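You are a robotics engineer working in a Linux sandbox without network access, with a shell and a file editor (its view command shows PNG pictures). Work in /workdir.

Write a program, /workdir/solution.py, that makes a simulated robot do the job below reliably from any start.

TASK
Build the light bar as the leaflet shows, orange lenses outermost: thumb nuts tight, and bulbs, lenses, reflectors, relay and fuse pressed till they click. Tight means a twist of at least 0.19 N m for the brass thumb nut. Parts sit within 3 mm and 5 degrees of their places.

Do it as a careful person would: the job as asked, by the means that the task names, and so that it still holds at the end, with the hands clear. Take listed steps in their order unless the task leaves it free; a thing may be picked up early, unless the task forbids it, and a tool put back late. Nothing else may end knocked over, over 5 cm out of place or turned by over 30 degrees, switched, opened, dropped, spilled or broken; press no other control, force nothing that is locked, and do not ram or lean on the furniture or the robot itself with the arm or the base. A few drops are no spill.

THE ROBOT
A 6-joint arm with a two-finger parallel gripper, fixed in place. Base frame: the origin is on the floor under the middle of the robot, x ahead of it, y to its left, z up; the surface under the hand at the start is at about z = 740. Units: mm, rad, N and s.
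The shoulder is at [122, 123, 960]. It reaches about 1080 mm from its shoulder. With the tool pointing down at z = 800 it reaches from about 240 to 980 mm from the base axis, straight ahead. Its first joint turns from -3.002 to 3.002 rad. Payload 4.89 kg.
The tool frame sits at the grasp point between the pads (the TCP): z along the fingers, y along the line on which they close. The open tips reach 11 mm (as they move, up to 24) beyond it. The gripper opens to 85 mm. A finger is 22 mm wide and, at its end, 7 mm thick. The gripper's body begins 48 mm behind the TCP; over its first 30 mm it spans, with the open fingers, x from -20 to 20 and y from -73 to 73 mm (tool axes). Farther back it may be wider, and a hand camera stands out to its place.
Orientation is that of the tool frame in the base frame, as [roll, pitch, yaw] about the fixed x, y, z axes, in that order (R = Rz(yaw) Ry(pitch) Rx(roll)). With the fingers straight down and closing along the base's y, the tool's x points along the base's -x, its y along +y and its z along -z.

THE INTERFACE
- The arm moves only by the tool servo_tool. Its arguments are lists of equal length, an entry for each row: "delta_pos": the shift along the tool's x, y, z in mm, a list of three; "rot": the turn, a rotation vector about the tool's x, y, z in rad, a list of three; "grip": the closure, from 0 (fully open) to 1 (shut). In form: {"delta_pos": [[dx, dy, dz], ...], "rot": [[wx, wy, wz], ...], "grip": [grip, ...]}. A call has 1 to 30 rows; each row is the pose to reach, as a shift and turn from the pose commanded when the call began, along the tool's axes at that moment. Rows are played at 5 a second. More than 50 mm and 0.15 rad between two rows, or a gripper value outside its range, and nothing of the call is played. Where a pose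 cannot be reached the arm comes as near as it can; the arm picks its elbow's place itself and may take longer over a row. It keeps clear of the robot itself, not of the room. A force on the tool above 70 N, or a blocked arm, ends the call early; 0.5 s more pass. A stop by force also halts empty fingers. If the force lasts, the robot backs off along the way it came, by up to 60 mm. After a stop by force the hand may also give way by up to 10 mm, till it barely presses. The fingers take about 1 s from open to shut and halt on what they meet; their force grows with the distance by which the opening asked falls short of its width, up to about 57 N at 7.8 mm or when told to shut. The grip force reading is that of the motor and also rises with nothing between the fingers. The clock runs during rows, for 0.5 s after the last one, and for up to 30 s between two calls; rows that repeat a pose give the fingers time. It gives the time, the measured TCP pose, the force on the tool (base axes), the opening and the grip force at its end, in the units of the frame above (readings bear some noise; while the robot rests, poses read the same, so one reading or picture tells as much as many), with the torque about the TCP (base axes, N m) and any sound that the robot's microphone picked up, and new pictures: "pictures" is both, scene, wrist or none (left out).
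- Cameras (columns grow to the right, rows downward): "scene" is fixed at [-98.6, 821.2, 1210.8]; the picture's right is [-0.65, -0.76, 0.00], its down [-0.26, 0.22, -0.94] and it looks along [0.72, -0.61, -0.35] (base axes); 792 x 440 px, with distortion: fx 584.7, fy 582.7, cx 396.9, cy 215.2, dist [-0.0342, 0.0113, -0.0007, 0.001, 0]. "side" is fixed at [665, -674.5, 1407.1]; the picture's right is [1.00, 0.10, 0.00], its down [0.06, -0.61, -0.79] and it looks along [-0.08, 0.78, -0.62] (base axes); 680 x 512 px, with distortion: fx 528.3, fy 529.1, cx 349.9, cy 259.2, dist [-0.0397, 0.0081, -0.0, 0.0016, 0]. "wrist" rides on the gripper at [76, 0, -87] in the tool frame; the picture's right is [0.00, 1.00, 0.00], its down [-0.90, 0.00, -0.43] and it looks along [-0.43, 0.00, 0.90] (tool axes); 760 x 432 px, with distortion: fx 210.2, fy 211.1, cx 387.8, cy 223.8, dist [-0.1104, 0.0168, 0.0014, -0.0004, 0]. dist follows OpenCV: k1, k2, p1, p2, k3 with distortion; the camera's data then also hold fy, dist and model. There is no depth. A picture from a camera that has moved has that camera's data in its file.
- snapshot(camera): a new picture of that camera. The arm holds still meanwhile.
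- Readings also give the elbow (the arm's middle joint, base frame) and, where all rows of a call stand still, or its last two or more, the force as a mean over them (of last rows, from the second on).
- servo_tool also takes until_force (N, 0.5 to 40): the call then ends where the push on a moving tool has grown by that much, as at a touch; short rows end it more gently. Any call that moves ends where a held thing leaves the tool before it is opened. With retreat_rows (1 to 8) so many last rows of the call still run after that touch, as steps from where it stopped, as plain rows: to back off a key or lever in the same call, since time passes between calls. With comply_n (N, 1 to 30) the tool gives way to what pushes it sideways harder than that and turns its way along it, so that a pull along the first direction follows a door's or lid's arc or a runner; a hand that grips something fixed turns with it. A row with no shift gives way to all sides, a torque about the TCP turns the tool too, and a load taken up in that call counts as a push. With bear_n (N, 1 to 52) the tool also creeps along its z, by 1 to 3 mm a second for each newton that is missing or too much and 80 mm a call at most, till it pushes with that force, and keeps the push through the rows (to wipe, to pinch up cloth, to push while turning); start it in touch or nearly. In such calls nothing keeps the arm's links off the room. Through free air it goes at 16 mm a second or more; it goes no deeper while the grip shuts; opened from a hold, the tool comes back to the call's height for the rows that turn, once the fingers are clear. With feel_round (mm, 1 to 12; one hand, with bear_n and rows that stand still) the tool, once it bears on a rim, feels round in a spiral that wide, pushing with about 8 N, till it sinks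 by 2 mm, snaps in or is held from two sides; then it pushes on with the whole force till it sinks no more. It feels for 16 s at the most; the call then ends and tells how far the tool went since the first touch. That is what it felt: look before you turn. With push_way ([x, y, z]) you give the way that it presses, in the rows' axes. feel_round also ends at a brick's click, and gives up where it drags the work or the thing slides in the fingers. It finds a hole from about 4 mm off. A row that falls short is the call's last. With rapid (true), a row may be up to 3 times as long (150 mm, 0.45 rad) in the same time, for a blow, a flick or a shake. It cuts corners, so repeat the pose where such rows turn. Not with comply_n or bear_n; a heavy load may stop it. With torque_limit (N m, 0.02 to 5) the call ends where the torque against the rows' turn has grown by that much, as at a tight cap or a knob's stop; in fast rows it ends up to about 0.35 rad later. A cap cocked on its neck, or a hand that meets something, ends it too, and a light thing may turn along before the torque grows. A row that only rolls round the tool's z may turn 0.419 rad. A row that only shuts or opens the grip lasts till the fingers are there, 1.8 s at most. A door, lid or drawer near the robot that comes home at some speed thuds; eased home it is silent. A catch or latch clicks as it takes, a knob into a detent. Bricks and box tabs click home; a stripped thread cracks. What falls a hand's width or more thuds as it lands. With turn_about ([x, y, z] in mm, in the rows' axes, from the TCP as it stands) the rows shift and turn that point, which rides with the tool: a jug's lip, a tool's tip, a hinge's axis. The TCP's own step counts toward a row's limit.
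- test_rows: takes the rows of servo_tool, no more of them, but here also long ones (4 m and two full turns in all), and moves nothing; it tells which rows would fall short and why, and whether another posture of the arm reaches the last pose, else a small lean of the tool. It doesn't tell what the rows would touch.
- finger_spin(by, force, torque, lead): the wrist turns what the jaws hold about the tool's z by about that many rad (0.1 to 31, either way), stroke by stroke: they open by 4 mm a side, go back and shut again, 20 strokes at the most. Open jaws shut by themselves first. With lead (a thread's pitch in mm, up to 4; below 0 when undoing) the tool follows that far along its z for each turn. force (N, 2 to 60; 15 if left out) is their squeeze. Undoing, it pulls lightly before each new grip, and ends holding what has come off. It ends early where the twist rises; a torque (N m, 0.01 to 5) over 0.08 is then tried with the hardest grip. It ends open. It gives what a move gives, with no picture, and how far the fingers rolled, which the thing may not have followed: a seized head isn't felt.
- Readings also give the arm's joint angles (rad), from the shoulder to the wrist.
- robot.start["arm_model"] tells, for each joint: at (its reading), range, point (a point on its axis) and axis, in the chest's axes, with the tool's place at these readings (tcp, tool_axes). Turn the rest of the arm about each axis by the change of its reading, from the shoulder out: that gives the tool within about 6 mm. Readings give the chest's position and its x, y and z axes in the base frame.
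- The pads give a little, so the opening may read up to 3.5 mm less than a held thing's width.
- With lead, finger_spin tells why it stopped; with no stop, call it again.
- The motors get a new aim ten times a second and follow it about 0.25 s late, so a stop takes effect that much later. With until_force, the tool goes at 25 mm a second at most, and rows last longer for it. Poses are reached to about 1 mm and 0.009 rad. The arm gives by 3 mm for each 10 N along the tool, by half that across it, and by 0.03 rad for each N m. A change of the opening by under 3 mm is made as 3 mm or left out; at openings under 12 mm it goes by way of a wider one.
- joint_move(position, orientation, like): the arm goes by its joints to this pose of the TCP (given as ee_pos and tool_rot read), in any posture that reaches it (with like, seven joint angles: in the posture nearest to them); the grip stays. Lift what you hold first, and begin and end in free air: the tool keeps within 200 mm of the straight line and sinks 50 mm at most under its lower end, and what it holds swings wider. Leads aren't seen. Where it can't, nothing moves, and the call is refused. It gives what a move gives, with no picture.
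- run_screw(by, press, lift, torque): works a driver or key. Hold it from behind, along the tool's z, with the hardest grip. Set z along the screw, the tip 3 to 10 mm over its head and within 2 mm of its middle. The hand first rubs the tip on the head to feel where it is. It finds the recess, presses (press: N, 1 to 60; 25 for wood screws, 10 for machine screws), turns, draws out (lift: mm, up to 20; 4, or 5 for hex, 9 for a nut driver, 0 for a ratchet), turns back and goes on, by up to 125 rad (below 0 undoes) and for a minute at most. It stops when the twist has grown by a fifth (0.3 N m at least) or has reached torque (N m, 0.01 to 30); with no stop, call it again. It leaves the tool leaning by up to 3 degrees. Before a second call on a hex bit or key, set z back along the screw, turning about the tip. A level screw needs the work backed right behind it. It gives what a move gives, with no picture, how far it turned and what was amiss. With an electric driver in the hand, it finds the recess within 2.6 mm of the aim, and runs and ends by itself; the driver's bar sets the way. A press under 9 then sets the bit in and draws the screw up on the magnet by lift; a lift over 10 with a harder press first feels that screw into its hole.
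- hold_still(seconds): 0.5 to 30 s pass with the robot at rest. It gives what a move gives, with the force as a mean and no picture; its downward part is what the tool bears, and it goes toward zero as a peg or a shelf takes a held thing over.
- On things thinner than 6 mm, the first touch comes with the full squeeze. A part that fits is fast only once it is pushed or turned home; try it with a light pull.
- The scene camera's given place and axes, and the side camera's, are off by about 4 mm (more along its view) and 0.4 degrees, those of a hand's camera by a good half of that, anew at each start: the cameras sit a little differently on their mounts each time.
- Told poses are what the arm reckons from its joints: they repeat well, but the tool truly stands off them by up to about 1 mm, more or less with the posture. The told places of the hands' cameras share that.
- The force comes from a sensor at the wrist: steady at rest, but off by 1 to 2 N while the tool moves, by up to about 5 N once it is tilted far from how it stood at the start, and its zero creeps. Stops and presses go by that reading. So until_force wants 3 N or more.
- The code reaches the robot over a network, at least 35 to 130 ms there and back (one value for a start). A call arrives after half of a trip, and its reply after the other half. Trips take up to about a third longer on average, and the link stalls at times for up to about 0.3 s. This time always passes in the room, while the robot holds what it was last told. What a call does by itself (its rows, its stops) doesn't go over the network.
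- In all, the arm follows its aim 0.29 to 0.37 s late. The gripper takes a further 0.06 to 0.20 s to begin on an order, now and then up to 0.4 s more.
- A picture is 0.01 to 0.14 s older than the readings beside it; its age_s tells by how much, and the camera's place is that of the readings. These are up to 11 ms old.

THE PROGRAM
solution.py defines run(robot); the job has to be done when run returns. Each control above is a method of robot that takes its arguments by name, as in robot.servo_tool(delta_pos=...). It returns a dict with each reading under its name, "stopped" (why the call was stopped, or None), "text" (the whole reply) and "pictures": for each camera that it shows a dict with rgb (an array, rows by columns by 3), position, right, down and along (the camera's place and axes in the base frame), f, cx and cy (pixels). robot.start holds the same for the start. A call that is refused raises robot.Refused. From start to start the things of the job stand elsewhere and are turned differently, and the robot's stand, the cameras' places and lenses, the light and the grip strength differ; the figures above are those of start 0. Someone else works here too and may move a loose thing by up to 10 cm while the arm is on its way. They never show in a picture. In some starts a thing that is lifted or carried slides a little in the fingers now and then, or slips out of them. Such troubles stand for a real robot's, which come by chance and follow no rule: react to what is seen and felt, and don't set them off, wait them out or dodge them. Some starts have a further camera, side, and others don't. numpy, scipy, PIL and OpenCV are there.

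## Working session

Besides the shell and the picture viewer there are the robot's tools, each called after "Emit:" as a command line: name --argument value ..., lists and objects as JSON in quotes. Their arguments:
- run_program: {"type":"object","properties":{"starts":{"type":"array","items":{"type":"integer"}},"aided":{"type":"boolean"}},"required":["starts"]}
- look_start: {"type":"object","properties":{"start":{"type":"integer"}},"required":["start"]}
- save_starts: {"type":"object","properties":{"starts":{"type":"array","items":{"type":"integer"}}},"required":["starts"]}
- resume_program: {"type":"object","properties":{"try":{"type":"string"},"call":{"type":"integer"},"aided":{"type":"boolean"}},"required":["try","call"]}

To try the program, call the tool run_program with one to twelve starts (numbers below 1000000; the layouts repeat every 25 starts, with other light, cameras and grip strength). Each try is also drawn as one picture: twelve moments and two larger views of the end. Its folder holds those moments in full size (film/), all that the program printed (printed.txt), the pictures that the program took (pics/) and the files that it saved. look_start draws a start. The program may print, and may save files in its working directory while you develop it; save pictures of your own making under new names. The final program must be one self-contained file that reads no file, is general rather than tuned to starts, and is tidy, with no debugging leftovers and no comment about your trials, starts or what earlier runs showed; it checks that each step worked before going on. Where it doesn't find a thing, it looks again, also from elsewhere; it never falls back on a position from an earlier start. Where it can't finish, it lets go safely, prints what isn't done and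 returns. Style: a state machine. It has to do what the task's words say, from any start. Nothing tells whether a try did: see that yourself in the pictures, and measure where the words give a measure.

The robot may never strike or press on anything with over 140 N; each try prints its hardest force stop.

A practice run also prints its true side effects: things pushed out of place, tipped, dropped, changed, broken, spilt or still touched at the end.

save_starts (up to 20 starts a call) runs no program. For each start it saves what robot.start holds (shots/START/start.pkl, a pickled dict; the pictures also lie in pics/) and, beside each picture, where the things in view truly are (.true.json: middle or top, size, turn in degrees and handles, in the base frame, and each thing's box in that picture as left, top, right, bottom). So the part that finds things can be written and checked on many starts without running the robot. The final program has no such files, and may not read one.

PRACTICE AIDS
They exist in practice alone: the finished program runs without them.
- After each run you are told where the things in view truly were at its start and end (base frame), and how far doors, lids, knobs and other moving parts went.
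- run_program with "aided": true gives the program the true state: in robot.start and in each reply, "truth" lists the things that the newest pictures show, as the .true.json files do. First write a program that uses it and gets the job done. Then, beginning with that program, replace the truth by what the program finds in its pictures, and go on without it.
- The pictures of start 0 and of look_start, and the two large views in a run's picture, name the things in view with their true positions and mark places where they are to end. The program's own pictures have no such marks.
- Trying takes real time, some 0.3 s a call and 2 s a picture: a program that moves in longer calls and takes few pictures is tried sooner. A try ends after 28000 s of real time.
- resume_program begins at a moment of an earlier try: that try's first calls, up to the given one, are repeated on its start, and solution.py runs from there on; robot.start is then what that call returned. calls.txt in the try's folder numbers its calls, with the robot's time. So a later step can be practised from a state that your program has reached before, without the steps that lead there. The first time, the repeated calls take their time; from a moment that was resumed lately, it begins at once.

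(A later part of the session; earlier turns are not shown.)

```bash
cd /workdir && cat runs/008_start0/log.txt | cut -c1-260 | head -250
```

```text
OVERVIEW  @0 real0
   #1 t3 servo10P  [659.0, 160.3, 1120.2] F[-0.7, 0.1, 0.0] Mz0.0 w85.2 g0.1  joints allow a turn about the tool's z of: [3.142, -2.793]
   like bar 1.32 d[ 1.62 -1.19 -0.  ] r[0.  0.  0.1]
   like bar 1.08 d[ 1.57 -0.79 -0.  ] r[0.   0.   0.09]
   like bar 0.58 d[-0.88  4.88 -0.  ] r[0.   0.   0.19]
   like bar 0.59 d[-0.87  5.88 -0.  ] r[0.   0.   0.21]
   like bar 0.29 d[ 1.07 -5.44  0.  ] r[-0.   -0.    0.72]
   like bar 0.28 d[ 1.2  -5.51  0.  ] r[-0.   -0.    0.73]
   #2 t6 servo10P  [493.4, 443.4, 1119.4] F[0.4, -0.7, -0.4] Mz-0.01 w85.2 g0.0  joints allow a turn about the tool's z of: [3.142, -2.793]
   #3 t9 servo10P  [657.3, 166.4, 1119.7] F[-0.2, 0.1, 0.3] Mz-0.02 w85.2 g0.1  joints allow a turn about the tool's z of: [3.142, -2.793]
   #4 t12 servo10P  [660.9, -154.2, 1119.4] F[0.0, 0.1, 0.5] Mz-0.01 w85.2 g0.0  joints allow a turn about the tool's z of: [3.142, -2.793]
CALIBRATE  @4 real16
   #5 t20 servo14P  [678.2, 169.2, 859.0] F[0.2, -0.3, 0.4] Mz-0.01 w85.2 g0.1  joints allow a turn about the tool's z of: [0.873, -5.061]
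   #6 t23 servo10P  [679.5, 169.0, 850.0] F[1.5, 0.1, -0.3] Mz0.07 w85.2 g0.0  joints allow a turn about the tool's z of: [1.92, -4.014]
   #7 t25 servo10P  [679.2, 169.8, 930.3] F[0.1, -0.6, 0.0] Mz-0.02 w85.2 g0.1  joints allow a turn about the tool's z of: [2.618, -3.316]
   #8 t27 servo6P  [678.6, 169.3, 837.0] F[0.1, 0.3, 1.3] Mz-0.02 w85.2 g0.1  joints allow a turn about the tool's z of: [3.142, -2.793]
   #9 t29 servo5P  [679.1, 169.2, 835.2] F[-0.1, -1.0, 0.5] Mz-0.01 w85.2 g0.1  joints allow a turn about the tool's z of: [3.142, -2.793]
   #10 t32 servo10P  [679.3, 169.8, 849.5] F[-1.3, -0.7, 0.2] Mz0.09 w85.2 g0.1  joints allow a turn about the tool's z of: [4.014, -1.92]
   #11 t34 servo10P  [679.3, 169.2, 880.3] F[0.1, 0.1, -0.3] Mz-0.01 w85.2 g0.1  joints allow a turn about the tool's z of: [5.236, -0.698]
   bar [701.45 176.55 739.78] mount [ 76.42   0.05 -89.08]
SURVEY  @11 real37
   #12 t40 servo19P  [606.6, 644.6, 852.1] F[0.5, -0.8, -0.1] Mz-0.01 w85.2 g0.1  joints allow a turn about the tool's z of: [2.269, -3.665]
   #13 t42 servo4P  [700.8, 619.3, 853.2] F[-0.2, -0.3, -0.6] Mz-0.01 w85.2 g0.1  joints allow a turn about the tool's z of: [2.443, -3.665]
   #14 t43 servo3P  [758.8, 568.6, 853.3] F[-0.4, -0.1, 0.3] Mz0.01 w85.2 g0.0  joints allow a turn about the tool's z of: [2.443, -3.491]
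   #15 t45 servo4P  [817.2, 495.9, 853.8] F[-0.2, -0.4, 0.0] Mz-0.01 w85.2 g0.1  joints allow a turn about the tool's z of: [2.618, -3.316]
   #16 t47 servo4P  [730.0, 517.0, 853.0] F[0.5, -0.8, 0.6] Mz0.0 w85.2 g0.1  joints allow a turn about the tool's z of: [2.443, -3.491]
   #17 t49 servo4P  [609.8, 515.4, 852.9] F[0.2, -0.1, 0.6] Mz0.0 w85.2 g0.0  joints allow a turn about the tool's z of: [2.443, -3.491]
   #18 t50 servo4P  [612.3, 384.7, 853.7] F[0.0, -0.2, 0.6] Mz-0.02 w85.2 g0.1  joints allow a turn about the tool's z of: [2.618, -3.316]
   #19 t52 servo5P  [752.0, 387.5, 853.2] F[-0.4, -0.5, 0.8] Mz-0.02 w85.2 g0.1  joints allow a turn about the tool's z of: [2.618, -3.316]
   #20 t54 servo5P  [755.2, 243.1, 853.2] F[0.5, -0.5, 0.0] Mz-0.02 w85.2 g0.1  joints allow a turn about the tool's z of: [2.793, -3.142]
   #21 t55 servo5P  [614.5, 240.6, 853.0] F[0.0, -0.6, 0.4] Mz0.0 w85.2 g0.0  joints allow a turn about the tool's z of: [2.793, -3.142]
   #22 t57 servo5P  [617.7, 89.7, 853.1] F[0.6, 0.1, 0.4] Mz-0.01 w85.2 g0.1  joints allow a turn about the tool's z of: [3.142, -2.967]
   #23 t59 servo5P  [757.4, 93.1, 852.9] F[0.1, -0.6, -0.1] Mz-0.01 w85.2 g0.1  joints allow a turn about the tool's z of: [3.142, -2.967]
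   #24 t61 servo5P  [760.5, -53.0, 853.4] F[-0.1, -0.2, 0.1] Mz-0.01 w85.2 g0.0  joints allow a turn about the tool's z of: [3.316, -2.618]
   #25 t62 servo5P  [619.9, -54.3, 853.5] F[0.3, -0.5, 0.2] Mz-0.01 w85.2 g0.1  joints allow a turn about the tool's z of: [3.316, -2.618]
   #26 t64 servo4P  [622.5, -185.2, 853.6] F[0.3, 0.0, 0.1] Mz0.0 w85.2 g0.1  joints allow a turn about the tool's z of: [3.491, -2.443]
   #27 t65 servo4P  [743.4, -181.9, 853.6] F[-1.1, -0.2, 0.2] Mz-0.01 w85.2 g0.1  joints allow a turn about the tool's z of: [3.491, -2.443]
   #28 t67 servo4P  [862.4, -180.7, 852.7] F[-0.2, -0.6, 0.0] Mz0.0 w85.2 g0.0  joints allow a turn about the tool's z of: [3.316, -2.618]
   #29 t68 servo4P  [864.7, -310.6, 853.9] F[0.2, 0.3, 0.5] Mz-0.01 w85.2 g0.0  joints allow a turn about the tool's z of: [3.491, -2.443]
   #30 t70 servo4P  [745.2, -312.0, 852.8] F[0.4, -1.1, -0.4] Mz-0.01 w85.2 g0.1  joints allow a turn about the tool's z of: [3.665, -2.443]
   #31 t71 servo4P  [625.2, -314.9, 854.1] F[-0.1, -0.4, 0.5] Mz0.0 w85.2 g0.1  joints allow a turn about the tool's z of: [3.665, -2.269]
    [('red le', 1.2), ('reflec', 1.0), ('red le', 0.9), ('reflec', 1.0), ('orange', 1.2), ('orange', 1.2), ('relay', 0.7), ('bulb', 1.0), ('thumb ', 1.0), ('bulb', 0.6), ('thumb ', 1.0), ('fuse', 1.0), ('bulb', 0.9), ('thumb ', 0.9), ('thumb ', 1.0), ('bulb', 
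INSPECT right gasket @31 real99
   #32 t90 servo10P  [943.1, -123.5, 850.8] F[-0.6, 0.2, 1.3] Mz-0.01 w85.2 g0.2  joints allow a turn about the tool's z of: [2.967, -2.967]
   #33 t92 servo4P  [829.8, -185.1, 850.6] F[0.2, 0.5, 1.6] Mz-0.03 w85.2 g0.1  joints allow a turn about the tool's z of: [3.142, -2.793]
   #34 t93 servo4P  [902.1, -291.8, 872.2] F[-0.4, 0.0, 0.5] Mz0.0 w85.2 g0.1  joints allow a turn about the tool's z of: [3.316, -2.793]
   part [ 835.83 -186.47  758.47] z[-0. -0.  1.] 1.44 move 2.2 final=True lean 0,0 w56.0 open72 tip[ 0.    0.   -1.99]
PICK right gasket @34 real115
   #35 t97 servo12P  [835.5, -185.7, 835.5] F[0.4, -0.6, 0.4] Mz-0.02 w72.5 g0.1  joints allow a turn about the tool's z of: [1.745, -4.189]
   like gasket 1.60 d[-0.06  0.25  0.08] r[-0.01  0.    0.05]
   #36 t100 servo13 {'until_force': 5.0} [836.1, -186.6, 774.5] F[0.1, -0.9, 0.7] Mz-0.01 w72.5 g0.0  joints allow a turn about the tool's z of: [1.745, -4.189]
   #37 t101 servo1  [835.1, -185.9, 774.6] F[0.6, -0.8, 0.7] Mz-0.01 w72.5 g0.0  joints allow a turn about the tool's z of: [1.745, -4.189]
   #38 t103 servo2  [835.3, -185.9, 774.8] F[0.3, -0.8, 0.2] Mz0.0 w55.9 g55.6  mean force: [0.33, -0.72, 0.35]|joints allow a turn about the tool's z of: [1.745, -4.189]
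ALIGN right gasket @38 real125
   #39 t104 servo3 {'until_force': 35} [835.2, -185.6, 788.4] F[0.1, -0.5, -0.9] Mz-0.03 w55.9 g55.5  joints allow a turn about the tool's z of: [1.745, -4.189]
   #40 t106 servo3  [835.9, -186.1, 836.2] F[-0.1, -0.6, -0.6] Mz-0.02 w55.9 g55.2  joints allow a turn about the tool's z of: [1.745, -4.189]
   #41 t108 servo7P  [723.2, 36.3, 835.5] F[0.1, -1.3, 0.2] Mz-0.01 w55.9 g55.3  joints allow a turn about the tool's z of: [1.571, -4.363]
   like gasket 1.51 d[-0.43  0.17  0.21] r[-0.15  0.03  0.14]
   like bar 1.57 d[-0.1  -0.14 -0.  ] r[ 0.   -0.    0.01]
   #42 t110 servo7P {'until_force': 5.0} [723.4, 36.3, 801.4] F[0.4, -0.9, 0.3] Mz0.0 w55.9 g55.4  joints allow a turn about the tool's z of: [1.571, -4.363]
   like gasket 1.54 d[-0.07  0.02 -0.16] r[-0.02  0.05 -0.02]
   like bar 1.37 d[-0.16 -0.1  -0.  ] r[ 0.   -0.   -0.13]
   #43 t111 servo1  [723.3, 35.6, 800.5] F[0.0, -0.5, 0.5] Mz0.0 w55.9 g55.9  joints allow a turn about the tool's z of: [1.571, -4.363]
INSERT right gasket @43 real140
   height 28.7
   #44 t114 servo14 {'until_force': 4} [723.6, 35.3, 774.3] F[-0.2, -0.7, 0.3] Mz-0.01 w55.9 g55.9  joints allow a turn about the tool's z of: [1.571, -4.363]
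   height 2.5
   #45 t116 servo2  [723.6, 35.3, 774.3] F[-0.4, -0.6, 0.3] Mz-0.01 w64.8 g0.1  mean force: [-0.31, -0.63, 0.38]|joints allow a turn about the tool's z of: [1.571, -4.363]
   seat [723.21  35.75 753.77]
CHECK right gasket @45 real147
   #46 t118 servo4  [723.6, 35.4, 835.7] F[0.4, -0.6, 0.0] Mz-0.02 w85.2 g0.0  joints allow a turn about the tool's z of: [1.571, -4.363]
   #47 t121 servo14P  [807.0, 127.8, 847.1] F[-0.6, -0.3, 0.9] Mz0.0 w85.2 g0.0  joints allow a turn about the tool's z of: [2.967, -2.967]
   #48 t123 servo5P  [816.5, -46.8, 847.1] F[-0.4, 0.2, 1.5] Mz-0.02 w85.2 g0.0  joints allow a turn about the tool's z of: [3.316, -2.618]
   like gasket 1.35 d[ 0.51 -0.61 -0.26] r[ 0.05 -0.02  0.11]
   off [ 0.75  0.05 -0.26] [ 0. -0.  1.] done True
INSPECT right lamp back @48 real154
   #49 t124 servo4P  [858.2, -120.9, 848.4] F[0.1, 0.1, 0.7] Mz-0.02 w85.2 g0.1  joints allow a turn about the tool's z of: [2.967, -2.967]
   #50 t126 servo4P  [745.6, -180.5, 847.9] F[0.0, 0.2, 0.7] Mz-0.02 w85.2 g0.1  joints allow a turn about the tool's z of: [3.142, -2.793]
   #51 t127 servo4P  [813.8, -289.8, 872.0] F[-0.3, 0.3, 1.3] Mz-0.03 w85.2 g0.1  joints allow a turn about the tool's z of: [3.316, -2.618]
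   part [ 750.93 -182.38  755.71] z[ 0. -0.  1.] 1.14 move 1.8 final=True lean 0,0 w56.0 open72 tip[0.   0.   0.55]
PICK right lamp back @51 real165
   #52 t137 servo12P  [750.9, -181.7, 835.8] F[0.2, -0.6, 1.0] Mz-0.01 w72.5 g0.0  joints allow a turn about the tool's z of: [1.745, -4.189]
   like lamp back 1.20 d[-0.15 -0.21 -0.06] r[-0.01 -0.    0.  ]
   #53 t140 servo14 {'until_force': 5.0} [751.9, -182.4, 769.0] F[-0.6, -0.9, 0.4] Mz0.0 w72.5 g0.0  joints allow a turn about the tool's z of: [1.745, -4.189]
   #54 t141 servo1  [750.6, -182.3, 769.3] F[-0.1, -0.6, 0.5] Mz0.0 w72.5 g0.1  joints allow a turn about the tool's z of: [1.745, -4.189]
   #55 t143 servo2  [750.5, -182.2, 769.6] F[-0.1, 0.0, 3.4] Mz-0.04 w55.9 g54.7  mean force: [-0.23, -0.43, 2.08]|joints allow a turn about the tool's z of: [1.745, -4.189]
ALIGN right lamp back @55 real180
   #56 t145 servo3 {'until_force': 35} [750.3, -182.6, 782.6] F[-0.3, 0.1, -1.0] Mz-0.01 w55.9 g54.8  joints allow a turn about the tool's z of: [1.745, -4.189]
   #57 t146 servo3  [750.9, -182.8, 836.2] F[-0.2, -0.4, -1.3] Mz-0.01 w55.9 g55.0  joints allow a turn about the tool's z of: [1.745, -4.189]
   #58 t148 servo6P  [723.3, 36.4, 836.8] F[-0.2, -1.0, -0.8] Mz0.0 w55.9 g54.5  joints allow a turn about the tool's z of: [1.571, -4.363]
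   like lamp back 1.01 d[0.06 0.52 0.49] r[-0.02  0.   -0.01]
   like bar 1.57 d[-0.1  -0.12 -0.  ] r[ 0.   -0.    0.01]
   #59 t150 servo7P {'until_force': 5.0} [723.4, 35.6, 804.5] F[0.3, -1.0, -0.1] Mz0.0 w55.9 g54.8  joints allow a turn about the tool's z of: [1.571, -4.363]
   like lamp back 0.92 d[-0.03  0.06  0.07] r[-0.03 -0.    0.03]
   like bar 1.49 d[ 0.02 -0.18  0.02] r[-0.    0.   -0.01]
   #60 t151 servo1  [724.0, 35.2, 802.2] F[0.1, -0.9, -0.6] Mz0.02 w55.9 g55.3  joints allow a turn about the tool's z of: [1.571, -4.363]
INSERT right lamp back @60 real191
   height 24.0
   #61 t154 servo13 {'until_force': 4} [724.0, 35.1, 778.9] F[-0.5, -0.3, 0.8] Mz0.02 w55.9 g54.6 stopped in row 13: the force on the tool changed by as much as was asked; the commanded pose now lies on the row's line, as far along as the tool got joints allow
   height 0.7
   #62 t156 servo2  [724.0, 35.1, 778.9] F[-0.6, -0.3, 0.6] Mz0.01 w64.8 g0.1  mean force: [-0.5, -0.41, 0.75]|joints allow a turn about the tool's z of: [1.571, -4.363]
   seat [723.7   35.71 757.8 ]
CHECK right lamp back @62 real198
   #63 t157 servo3  [723.5, 35.3, 836.5] F[-0.7, -0.3, -0.3] Mz-0.02 w84.7 g0.1  joints allow a turn about the tool's z of: [1.571, -4.363]
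   #64 t161 servo14P  [807.7, 126.6, 856.9] F[-0.5, -0.3, 1.0] Mz0.01 w84.7 g0.2  joints allow a turn about the tool's z of: [3.142, -2.967]
   #65 t163 servo5P  [816.8, -46.3, 856.8] F[0.3, 0.3, 1.3] Mz-0.02 w84.7 g0.0  joints allow a turn about the tool's z of: [3.316, -2.618]
   like lamp back 1.16 d[ 0.59 -0.52 -0.1 ] r[0.22 0.27 0.09]
   off [ 0.67  0.58 -0.07] [0. 0. 1.] done True
INSPECT right outer thumb nut @65 real204
   #66 t164 servo4P  [702.6, -82.5, 838.2] F[-0.3, -0.2, 1.3] Mz0.01 w84.7 g0.0  joints allow a turn about the tool's z of: [3.142, -2.793]
   #67 t166 servo3P  [625.9, -126.2, 838.8] F[0.5, 0.3, 1.4] Mz-0.02 w84.7 g0.0  joints allow a turn about the tool's z of: [3.316, -2.793]
   #68 t167 servo3P  [675.4, -199.1, 837.6] F[-0.1, 0.2, 1.3] Mz-0.01 w84.7 g0.0  joints allow a turn about the tool's z of: [3.316, -2.618]
   part [ 598.38 -120.19  758.52] z[ 0.02 -0.01  1.  ] 1.14 move 2.6 final=True lean 1,0 w23.6 open40 tip[0.  0.  7.5]
PICK right outer thumb nut @68 real211
   #69 t170 servo5P  [599.5, -120.2, 836.9] F[0.4, -0.7, 0.6] Mz0.0 w40.1 g0.0  joints allow a turn about the tool's z of: [2.967, -2.967]
   like thumb nut 0.99 d[-0.13  0.15  0.  ] r[ 0.  0. -0.]
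   #70 t173 servo12 {'until_force': 5.0} [599.1, -119.9, 781.0] F[0.1, -0.5, 0.1] Mz0.01 w40.1 g0.0  joints allow a turn about the tool's z of: [2.967, -2.967]
   #71 t174 servo1  [598.6, -120.6, 781.3] F[-0.1, 0.0, 0.6] Mz0.01 w40.1 g0.1  joints allow a turn about the tool's z of: [2.967, -2.967]
   #72 t175 servo2  [598.6, -120.7, 781.3] F[0.0, -0.3, 0.5] Mz0.01 w24.0 g56.8  mean force: [0.05, -0.16, 0.48]|joints allow a turn about the tool's z of: [2.967, -2.967]
ALIGN right outer thumb nut @72 real220
   #73 t177 servo3 {'until_force': 35} [598.2, -120.4, 795.5] F[0.8, -0.3, -0.8] Mz-0.01 w24.0 g56.9  joints allow a turn about the tool's z of: [2.967, -2.967]
   #74 t178 servo3  [598.9, -120.8, 843.2] F[0.4, -0.3, -0.6] Mz-0.01 w24.0 g56.4  joints allow a turn about the tool's z of: [2.967, -2.967]
   #75 t180 servo5P  [721.9, -25.6, 842.9] F[-0.6, -1.1, -0.1] Mz-0.01 w24.0 g56.5  joints allow a turn about the tool's z of: [2.967, -2.967]
   like thumb nut 1.04 d[-0.12 -0.23  0.02] r[-0.12 -0.47 -0.  ]
   like bar 1.43 d[-0.18 -0.09  0.  ] r[ 0.    0.   -0.07]
   #76 t182 servo6P {'until_force': 5.0} [721.5, -26.7, 815.6] F[0.0, -0.1, -0.4] Mz0.0 w24.0 g56.3  joints allow a turn about the tool's z of: [2.967, -2.967]
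   like thumb nut 1.06 d[ 0.01 -0.08  0.01] r[-0.08 -0.34 -0.01]
   like bar 1.42 d[-0.25 -0.02  0.  ] r[ 0.   -0.   -0.05]
   #77 t183 servo1  [721.8, -26.5, 813.3] F[0.2, -0.6, -0.4] Mz0.0 w24.0 g56.4  joints allow a turn about the tool's z of: [2.967, -2.967]
INSERT right outer thumb nut @77 real231
   height 13.8
   #78 t184 servo8 {'until_force': 4} [721.3, -26.4, 806.1] F[-0.2, -1.3, 1.0] Mz0.01 w24.0 g56.4 stopped in row 6: the force on the tool changed by as much as was asked; the commanded pose now lies on the row's line, as far along as the tool got joints allow 
   height 6.6
   seat [721.62 -26.12 767.77]
TIGHTEN right outer thumb nut @78 real236
   #79 t249 finge0 {'by': 31, 'torque': 0.26, 'lead': 0.8} [721.5, -26.2, 805.1] F[0.0, -0.9, 0.4] Mz0.0 w35.3 g0.0  mean force: [-0.1, -0.8, 0.14]|fingers rolled: 18.326|strokes: 7
   #80 t311 finge0 {'by': 31, 'torque': 0.26, 'lead': 0.8} [722.0, -26.3, 802.7] F[0.0, -0.7, 0.1] Mz-0.01 w35.3 g0.0  mean force: [0.14, -0.74, 0.12]|fingers rolled: 15.708|strokes: 6
   #81 t346 finge0 {'by': 31, 'torque': 0.26, 'lead': 0.8} [721.6, -26.4, 802.6] F[-0.1, -0.9, -0.5] Mz0.0 w35.3 g0.1 the twist at the wrist rose to the torque asked for mean force: [-0.13, -0.93, -0.29]|fingers rolled: 3.979|strokes: 4|stopped: the twist at t
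CHECK right outer thumb nut @81 real588
   #82 t348 servo2  [721.9, -26.5, 836.1] F[0.7, -0.9, -0.6] Mz-0.01 w84.7 g0.1  joints allow a turn about the tool's z of: [3.491, -2.443]
   #83 t349 servo5P  [816.5, 30.6, 838.3] F[-0.2, -0.6, 1.2] Mz0.03 w84.7 g0.2  joints allow a turn about the tool's z of: [3.142, -2.967]
   #84 t351 servo4P  [812.5, -90.1, 838.5] F[-0.5, 0.3, 0.7] Mz-0.01 w84.7 g0.1  joints allow a turn about the tool's z of: [3.316, -2.793]
   like thumb nut 1.22 d[-0.07 -0.19  0.06] r[0.35 1.76 3.92]
   off [ 0.21 -0.76  0.06] [0.   0.03 1.  ] done True
INSPECT right outer bulb @84 real594
   #85 t353 servo5P  [664.8, -39.7, 837.9] F[0.2, -0.3, 1.0] Mz0.03 w84.7 g0.1  joints allow a turn about the tool's z of: [3.142, -2.793]
   #86 t354 servo3P  [590.6, -88.0, 837.9] F[0.6, 0.0, 0.6] Mz0.02 w84.7 g0.1  joints allow a turn about the tool's z of: [3.316, -2.793]
   #87 t355 servo3P  [645.1, -159.2, 839.1] F[-0.4, 0.3, 1.1] Mz-0.01 w84.7 g0.1  joints allow a turn about the tool's z of: [3.316, -2.618]
   part [562.59 -83.39 755.4 ] z[ 0.51  0.86 -0.  ] 1.42 move 5.1 final=True lean 46,-44 w13.8 open30 tip[ 0.51  0.   19.29]
PICK right outer bulb @87 real601
   #88 t361 servo14P  [571.2, -60.5, 839.7] F[-0.3, -2.0, 0.0] Mz0.0 w29.5 g0.0  joints allow a turn about the tool's z of: [3.84, -2.094]
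   like bulb 1.44 d[ 0.2  -0.13  0.  ] r[-0.  0.  0.]
   #89 t364 servo14 {'until_force': 5.0} [570.2, -62.2, 772.1] F[-0.4, -1.9, -0.4] Mz0.04 w29.5 g0.1  joints allow a turn about the tool's z of: [3.84, -2.094]
   #90 t365 servo1  [570.8, -61.3, 771.3] F[0.0, -1.4, -0.5] Mz0.0 w29.5 g0.1  joints allow a turn about the tool's z of: [3.84, -2.094]
   #91 t367 servo2  [570.8, -61.3, 771.3] F[0.1, -1.4, -0.1] Mz0.02 w13.9 g56.7  mean force: [-0.01, -1.33, -0.37]|joints allow a turn about the tool's z of: [3.84, -2.094]
ALIGN right outer bulb @91 real611
   #92 t368 servo3 {'until_force': 35} [570.9, -61.5, 785.4] F[-0.9, -1.3, 0.1] Mz0.07 w13.9 g56.4  joints allow a turn about the tool's z of: [3.84, -2.094]
   #93 t370 servo3  [570.6, -61.2, 840.0] F[-1.0, -1.6, -1.1] Mz0.08 w13.7 g56.9  joints allow a turn about the tool's z of: [3.84, -2.094]
   #94 t374 servo19P  [715.4, 23.7, 848.0] F[-1.1, -1.0, 1.2] Mz0.18 w13.7 g56.7  joints allow a turn about the tool's z of: [1.92, -4.014]
   like bulb 0.67 d[ 0.03  0.06 -0.11] r[-0.56 -0.31  0.  ]
   like bar 1.37 d[-0.06 -0.61  0.01] r[-0.   -0.   -0.17]
   like lamp back 1.14 d[0.04 0.59 0.06] r[-0.   -0.    0.17]
   #95 t376 servo8P {'until_force': 5.0} [716.2, 23.1, 812.2] F[-0.8, -0.8, 1.0] Mz0.15 w13.7 g57.0  joints allow a turn about the tool's z of: [1.92, -4.014]
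   like bulb 0.48 d[-0.02  0.05 -0.11] r[-0.4  -0.21  0.  ]
   like bar 1.17 d[-0.32 -0.59  0.04] r[-0.   -0.   -0.08]
   like lamp back 0.94 d[0.07 0.63 0.16] r[ 0.   -0.    0.09]
   #96 t377 servo1  [715.6, 22.0, 811.4] F[-1.1, -0.5, 1.6] Mz0.14 w13.7 g57.2  joints allow a turn about the tool's z of: [1.92, -4.014]
INSERT right outer bulb @96 real625
   height 12.7
   #97 t380 servo7 {'until_force': 4} [715.8, 22.3, 800.5] F[-0.9, -0.1, 1.9] Mz0.14 w13.7 g56.2 stopped in row 7: the force on the tool changed by as much as was asked; the commanded pose now lies on the row's line, as far along as the tool got joints allow a
   height 1.8
   #98 t382 servo10 {'bear_n': 45} [715.4, 23.1, 795.6] F[-8.5, -3.2, 43.4] Mz0.06 w13.7 g56.9  mean force: [-7.24, -2.3, 34.84]|joints allow a turn about the tool's z of: [1.92, -4.014]|heard: snap
   #99 t383 servo1  [715.4, 22.9, 795.7] F[2.1, -7.5, 25.0] Mz0.14 w13.7 g56.5  joints allow a turn about the tool's z of: [1.92, -4.014]
   #100 t385 servo2  [716.0, 23.2, 795.5] F[0.6, -0.2, 1.7] Mz0.16 w23.3 g0.0  mean force: [0.08, -0.3, 1.66]|joints allow a turn about the tool's z of: [1.92, -4.014]
   seat [723.17   9.23 761.  ]
CHECK right outer bulb @100 real665
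   #101 t386 servo3  [714.0, 24.1, 825.4] F[-0.9, -0.9, 0.7] Mz0.13 w85.2 g0.1  joints allow a turn about the tool's z of: [1.92, -4.014]
   #102 t389 servo10P  [815.6, 71.5, 838.3] F[-0.8, -0.6, 0.2] Mz0.03 w85.2 g0.0  joints allow a turn about the tool's z of: [3.142, -2.967]
   #103 t390 servo4P  [817.2, -50.8, 838.1] F[0.1, 0.2, 1.4] Mz-0.01 w85.2 g0.1  joints allow a turn about the tool's z of: [3.316, -2.793]
   like bulb 1.19 d[-0.89 -0.22  1.22] r[-3.37  4.28  3.17]
   off [ 1.1  -2.33  1.47] [-0.06  0.07  1.  ] done True
INSPECT right red lens @103 real675
   #104 t392 servo4P  [777.6, -139.2, 838.6] F[-1.0, -0.3, 0.5] Mz0.04 w85.2 g0.1  joints allow a turn about the tool's z of: [3.142, -2.967]
   #105 t394 servo4P  [686.5, -182.7, 838.4] F[-0.2, 0.0, 0.6] Mz0.01 w85.2 g0.2  joints allow a turn about the tool's z of: [3.142, -2.793]
   #106 t395 servo4P  [738.3, -271.0, 872.5] F[-0.5, 0.2, 0.9] Mz0.0 w85.2 g0.0  joints allow a turn about the tool's z of: [3.316, -2.618]
   part [ 670.07 -178.6   764.23] z[0.01 0.   1.  ] 1.23 move 1.6 final=True lean 0,0 w48.0 open64 tip[0. 0. 6.]
PICK right red lens @106 real682
   #107 t401 servo12P  [669.9, -178.5, 835.7] F[0.5, -0.8, 0.3] Mz-0.01 w64.3 g0.1  joints allow a turn about the tool's z of: [1.92, -4.014]
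   like red lens 1.45 d[-0.09 -0.01 -0.04] r[0.01 0.   0.  ]
   #108 t404 servo12 {'until_force': 5.0} [670.1, -178.8, 777.3] F[-0.1, -0.7, -0.2] Mz0.02 w64.3 g0.0  joints allow a turn about the tool's z of: [1.92, -4.014]
   #109 t406 servo2  [670.0, -178.7, 777.5] F[0.0, -0.4, 0.3] Mz0.02 w48.0 g53.9  mean force: [0.08, -0.61, 0.4]|joints allow a turn about the tool's z of: [1.92, -4.014]
ALIGN right red lens @109 real692
   #110 t407 servo3 {'until_force': 35} [670.1, -178.6, 791.1] F[0.0, -0.1, -0.5] Mz0.0 w48.0 g54.3  joints allow a turn about the tool's z of: [1.92, -4.014]
   #111 t408 servo3  [669.8, -178.5, 839.7] F[-0.3, -0.9, -1.1] Mz0.0 w48.0 g54.3  joints allow a turn about the tool's z of: [1.92, -4.014]
   #112 t411 servo7P  [724.8, 60.6, 839.4] F[-0.3, -0.6, -0.1] Mz0.0 w48.0 g53.9  joints allow a turn about the tool's z of: [1.571, -4.538]
   like red lens 1.19 d[ 0.02 -0.26 -0.31] r[0.81 0.   0.09]
   like bar 1.50 d[-0.19 -0.25 -0.  ] r[ 0.   -0.   -0.05]
   like lamp back 0.97 d[-0.24  0.51  0.  ] r[0.   0.   0.05]
   #113 t413 servo7P {'until_force': 5.0} [724.4, 61.3, 805.4] F[0.3, -1.0, 0.2] Mz0.02 w48.0 g54.7  joints allow a turn about the tool's z of: [1.571, -4.538]
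   like red lens 1.18 d[-0.04 -0.23 -0.2 ] r[ 0.34 -0.09 -0.1 ]
   like bar 1.38 d[-0.21 -0.17  0.02] r[-0.   -0.   -0.03]
   like lamp back 0.87 d[-0.37  0.53  0.02] r[ 0.   -0.   -0.09]
   #114 t414 servo1  [724.4, 63.0, 803.1] F[0.0, -1.4, 0.0] Mz0.02 w48.0 g54.2  joints allow a turn about the tool's z of: [1.571, -4.538]
INSERT right red lens @114 real704
   height 7.3
   #115 t415 servo5 {'until_force': 4} [724.4, 61.9, 799.1] F[-0.4, -1.5, -0.3] Mz0.03 w48.0 g54.4 stopped in row 5: the force on the tool changed by as much as was asked; the commanded pose now lies on the row's line, as far along as the tool got joints allow
   height 3.3
   #116 t422 servo5 {'bear_n': 8, 'feel_round': 3} [724.2, 61.5, 798.1] F[-0.5, -0.4, 0.9] Mz0.01 w48.0 g54.7 stopped in row 5: it sank and bears again, or is held from two sides; the commanded pose is now the measured one mean force: [-1.08, -1.2, 7.1]|joints
   #117 t425 servo10 {'bear_n': 45} [724.3, 61.7, 796.5] F[-14.0, -0.2, 46.7] Mz-0.03 w48.0 g54.3  mean force: [-10.92, -0.09, 36.7]|joints allow a turn about the tool's z of: [1.571, -4.538]|heard: snap
   #118 t426 servo1  [724.2, 61.7, 796.6] F[-1.5, 0.0, 17.0] Mz-0.03 w48.0 g54.0  joints allow a turn about the tool's z of: [1.571, -4.538]
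   #119 t428 servo2  [724.2, 61.7, 796.6] F[-0.2, -0.8, 0.4] Mz0.01 w56.9 g0.1  mean force: [-0.23, -0.98, 0.5]|joints allow a turn about the tool's z of: [1.571, -4.538]
   seat [724.36  61.52 767.84]
CHECK right red lens @119 real752
   #120 t429 servo2  [722.7, 61.9, 828.3] F[0.1, -0.7, -0.2] Mz-0.02 w85.2 g0.0  joints allow a turn about the tool's z of: [1.571, -4.538]
   #121 t432 servo14P  [809.6, 138.5, 843.8] F[-0.6, 0.0, 0.6] Mz0.01 w85.2 g0.2  joints allow a turn about the tool's z of: [3.142, -2.967]
   #122 t435 servo4P  [821.7, 2.3, 843.5] F[-0.1, -0.1, 1.5] Mz0.02 w85.2 g0.1  joints allow a turn about the tool's z of: [3.316, -2.793]
   like red lens 1.31 d[-0.19  0.36  1.35] r[-0.21  0.27 -0.35]
   off [-0.64 -0.87  1.38] [-0.  0.  1.] done True
INSPECT right orange lens @122 real758
   #123 t436 servo3P  [865.1, -70.5, 838.5] F[-0.8, 0.3, 0.6] Mz0.0 w85.2 g0.1  joints allow a turn about the tool's z of: [3.142, -2.967]
   #124 t438 servo4P  [781.1, -124.5, 838.4] F[-0.5, 0.2, 0.9] Mz0.02 w85.2 g0.0  joints allow a turn about the tool's z of: [3.142, -2.793]
   #125 t440 servo4P  [842.2, -206.4, 838.1] F[0.0, 0.6, 0.4] Mz-0.01 w85.2 g0.1  joints allow a turn about the tool's z of: [3.316, -2.793]
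   part [ 763.62 -121.73  763.84] z[0.   0.01 1.  ] 1.06 move 1.7 final=True lean 0,0 w48.0 open64 tip[0. 0. 6.]
PICK right orange lens @125 real766
   #126 t445 servo12P  [763.3, -121.4, 836.8] F[0.4, -0.2, -0.2] Mz0.0 w64.3 g0.0  joints allow a turn about the tool's z of: [1.745, -4.189]
   like orange lens 1.13 d[-0.22 -0.41 -0.05] r[0. 0. 0.]
   #127 t448 servo12 {'until_force': 5.0} [763.8, -121.6, 776.9] F[0.2, -0.3, -0.3] Mz0.04 w64.3 g0.0  joints allow a turn about the tool's z of: [1.745, -4.189]
   #128 t449 servo1  [763.7, -121.6, 777.0] F[0.6, -0.2, -0.2] Mz0.03 w64.3 g0.1  joints allow a turn about the tool's z of: [1.745, -4.189]
   #129 t451 servo2  [763.8, -121.7, 777.2] F[0.1, -0.3, 0.0] Mz0.02 w48.0 g54.9  mean force: [0.26, -0.37, -0.01]|joints allow a turn about the tool's z of: [1.745, -4.189]
ALIGN right orange lens @129 real776
   #130 t452 servo3 {'until_force': 35} [763.3, -121.8, 791.1] F[-0.3, -1.0, -0.9] Mz-0.01 w48.0 g54.9  joints allow a turn about the tool's z of: [1.745, -4.189]
   #131 t454 servo3  [763.3, -121.9, 839.6] F[-0.2, -0.4, -0.8] Mz0.0 w48.0 g54.9  joints allow a turn about the tool's z of: [1.745, -4.189]
   #132 t455 servo5P  [723.3, 9.7, 839.3] F[0.2, -0.9, -0.4] Mz0.01 w48.0 g54.2  joints allow a turn about the tool's z of: [1.571, -4.363]
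   like orange lens 1.07 d[ 0.26  0.07 -0.37] r[1.47 0.   0.02]
   like bar 1.47 d[-0.31 -0.22 -0.  ] r[ 0.   -0.   -0.05]
   like lamp back 0.82 d[-0.15  0.43  0.01] r[ 0.   -0.   -0.02]
   #133 t457 servo7P {'until_force': 5.0} [723.8, 9.6, 803.9] F[-0.7, -0.7, -0.4] Mz0.02 w48.0 g54.1  joints allow a turn about the tool's z of: [1.571, -4.363]
   like orange lens 0.86 d[ 0.03 -0.26 -0.2 ] r[ 0.63 -0.1  -0.2 ]
   like bar 1.32 d[-0.08 -0.33  0.  ] r[ 0.    0.   -0.11]
   like lamp back 1.41 d[-0.16  0.68  0.02] r[ 0.   -0.    0.11]
   #134 t458 servo1  [723.2, 10.3, 802.9] F[-0.5, -0.8, -0.2] Mz0.02 w48.0 g54.0  joints allow a turn about the tool's z of: [1.571, -4.363]
INSERT right orange lens @134 real787
   height 7.2
   #135 t460 servo5 {'until_force': 4} [723.3, 10.1, 798.1] F[-0.1, -0.6, 1.4] Mz0.03 w48.0 g54.2 stopped in row 5: the force on the tool changed by as much as was asked; the commanded pose now lies on the row's line, as far along as the tool got joints allow 
   height 2.4
   #136 t463 servo10 {'bear_n': 45} [722.7, 10.1, 796.6] F[-12.2, 1.2, 44.6] Mz-0.03 w48.0 g54.5  mean force: [-10.32, 0.34, 36.56]|joints allow a turn about the tool's z of: [1.571, -4.363]|heard: snap
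   #137 t464 servo1  [722.7, 10.1, 796.6] F[-2.6, -1.7, 17.8] Mz0.0 w48.0 g54.7  joints allow a turn about the tool's z of: [1.571, -4.363]
   #138 t466 servo2  [722.7, 10.1, 796.6] F[0.1, -0.1, 0.3] Mz0.01 w56.9 g0.1  mean force: [0.31, -0.23, 0.43]|joints allow a turn about the tool's z of: [1.571, -4.363]
   seat [723.14   9.5  767.62]
CHECK right orange lens @138 real812
```

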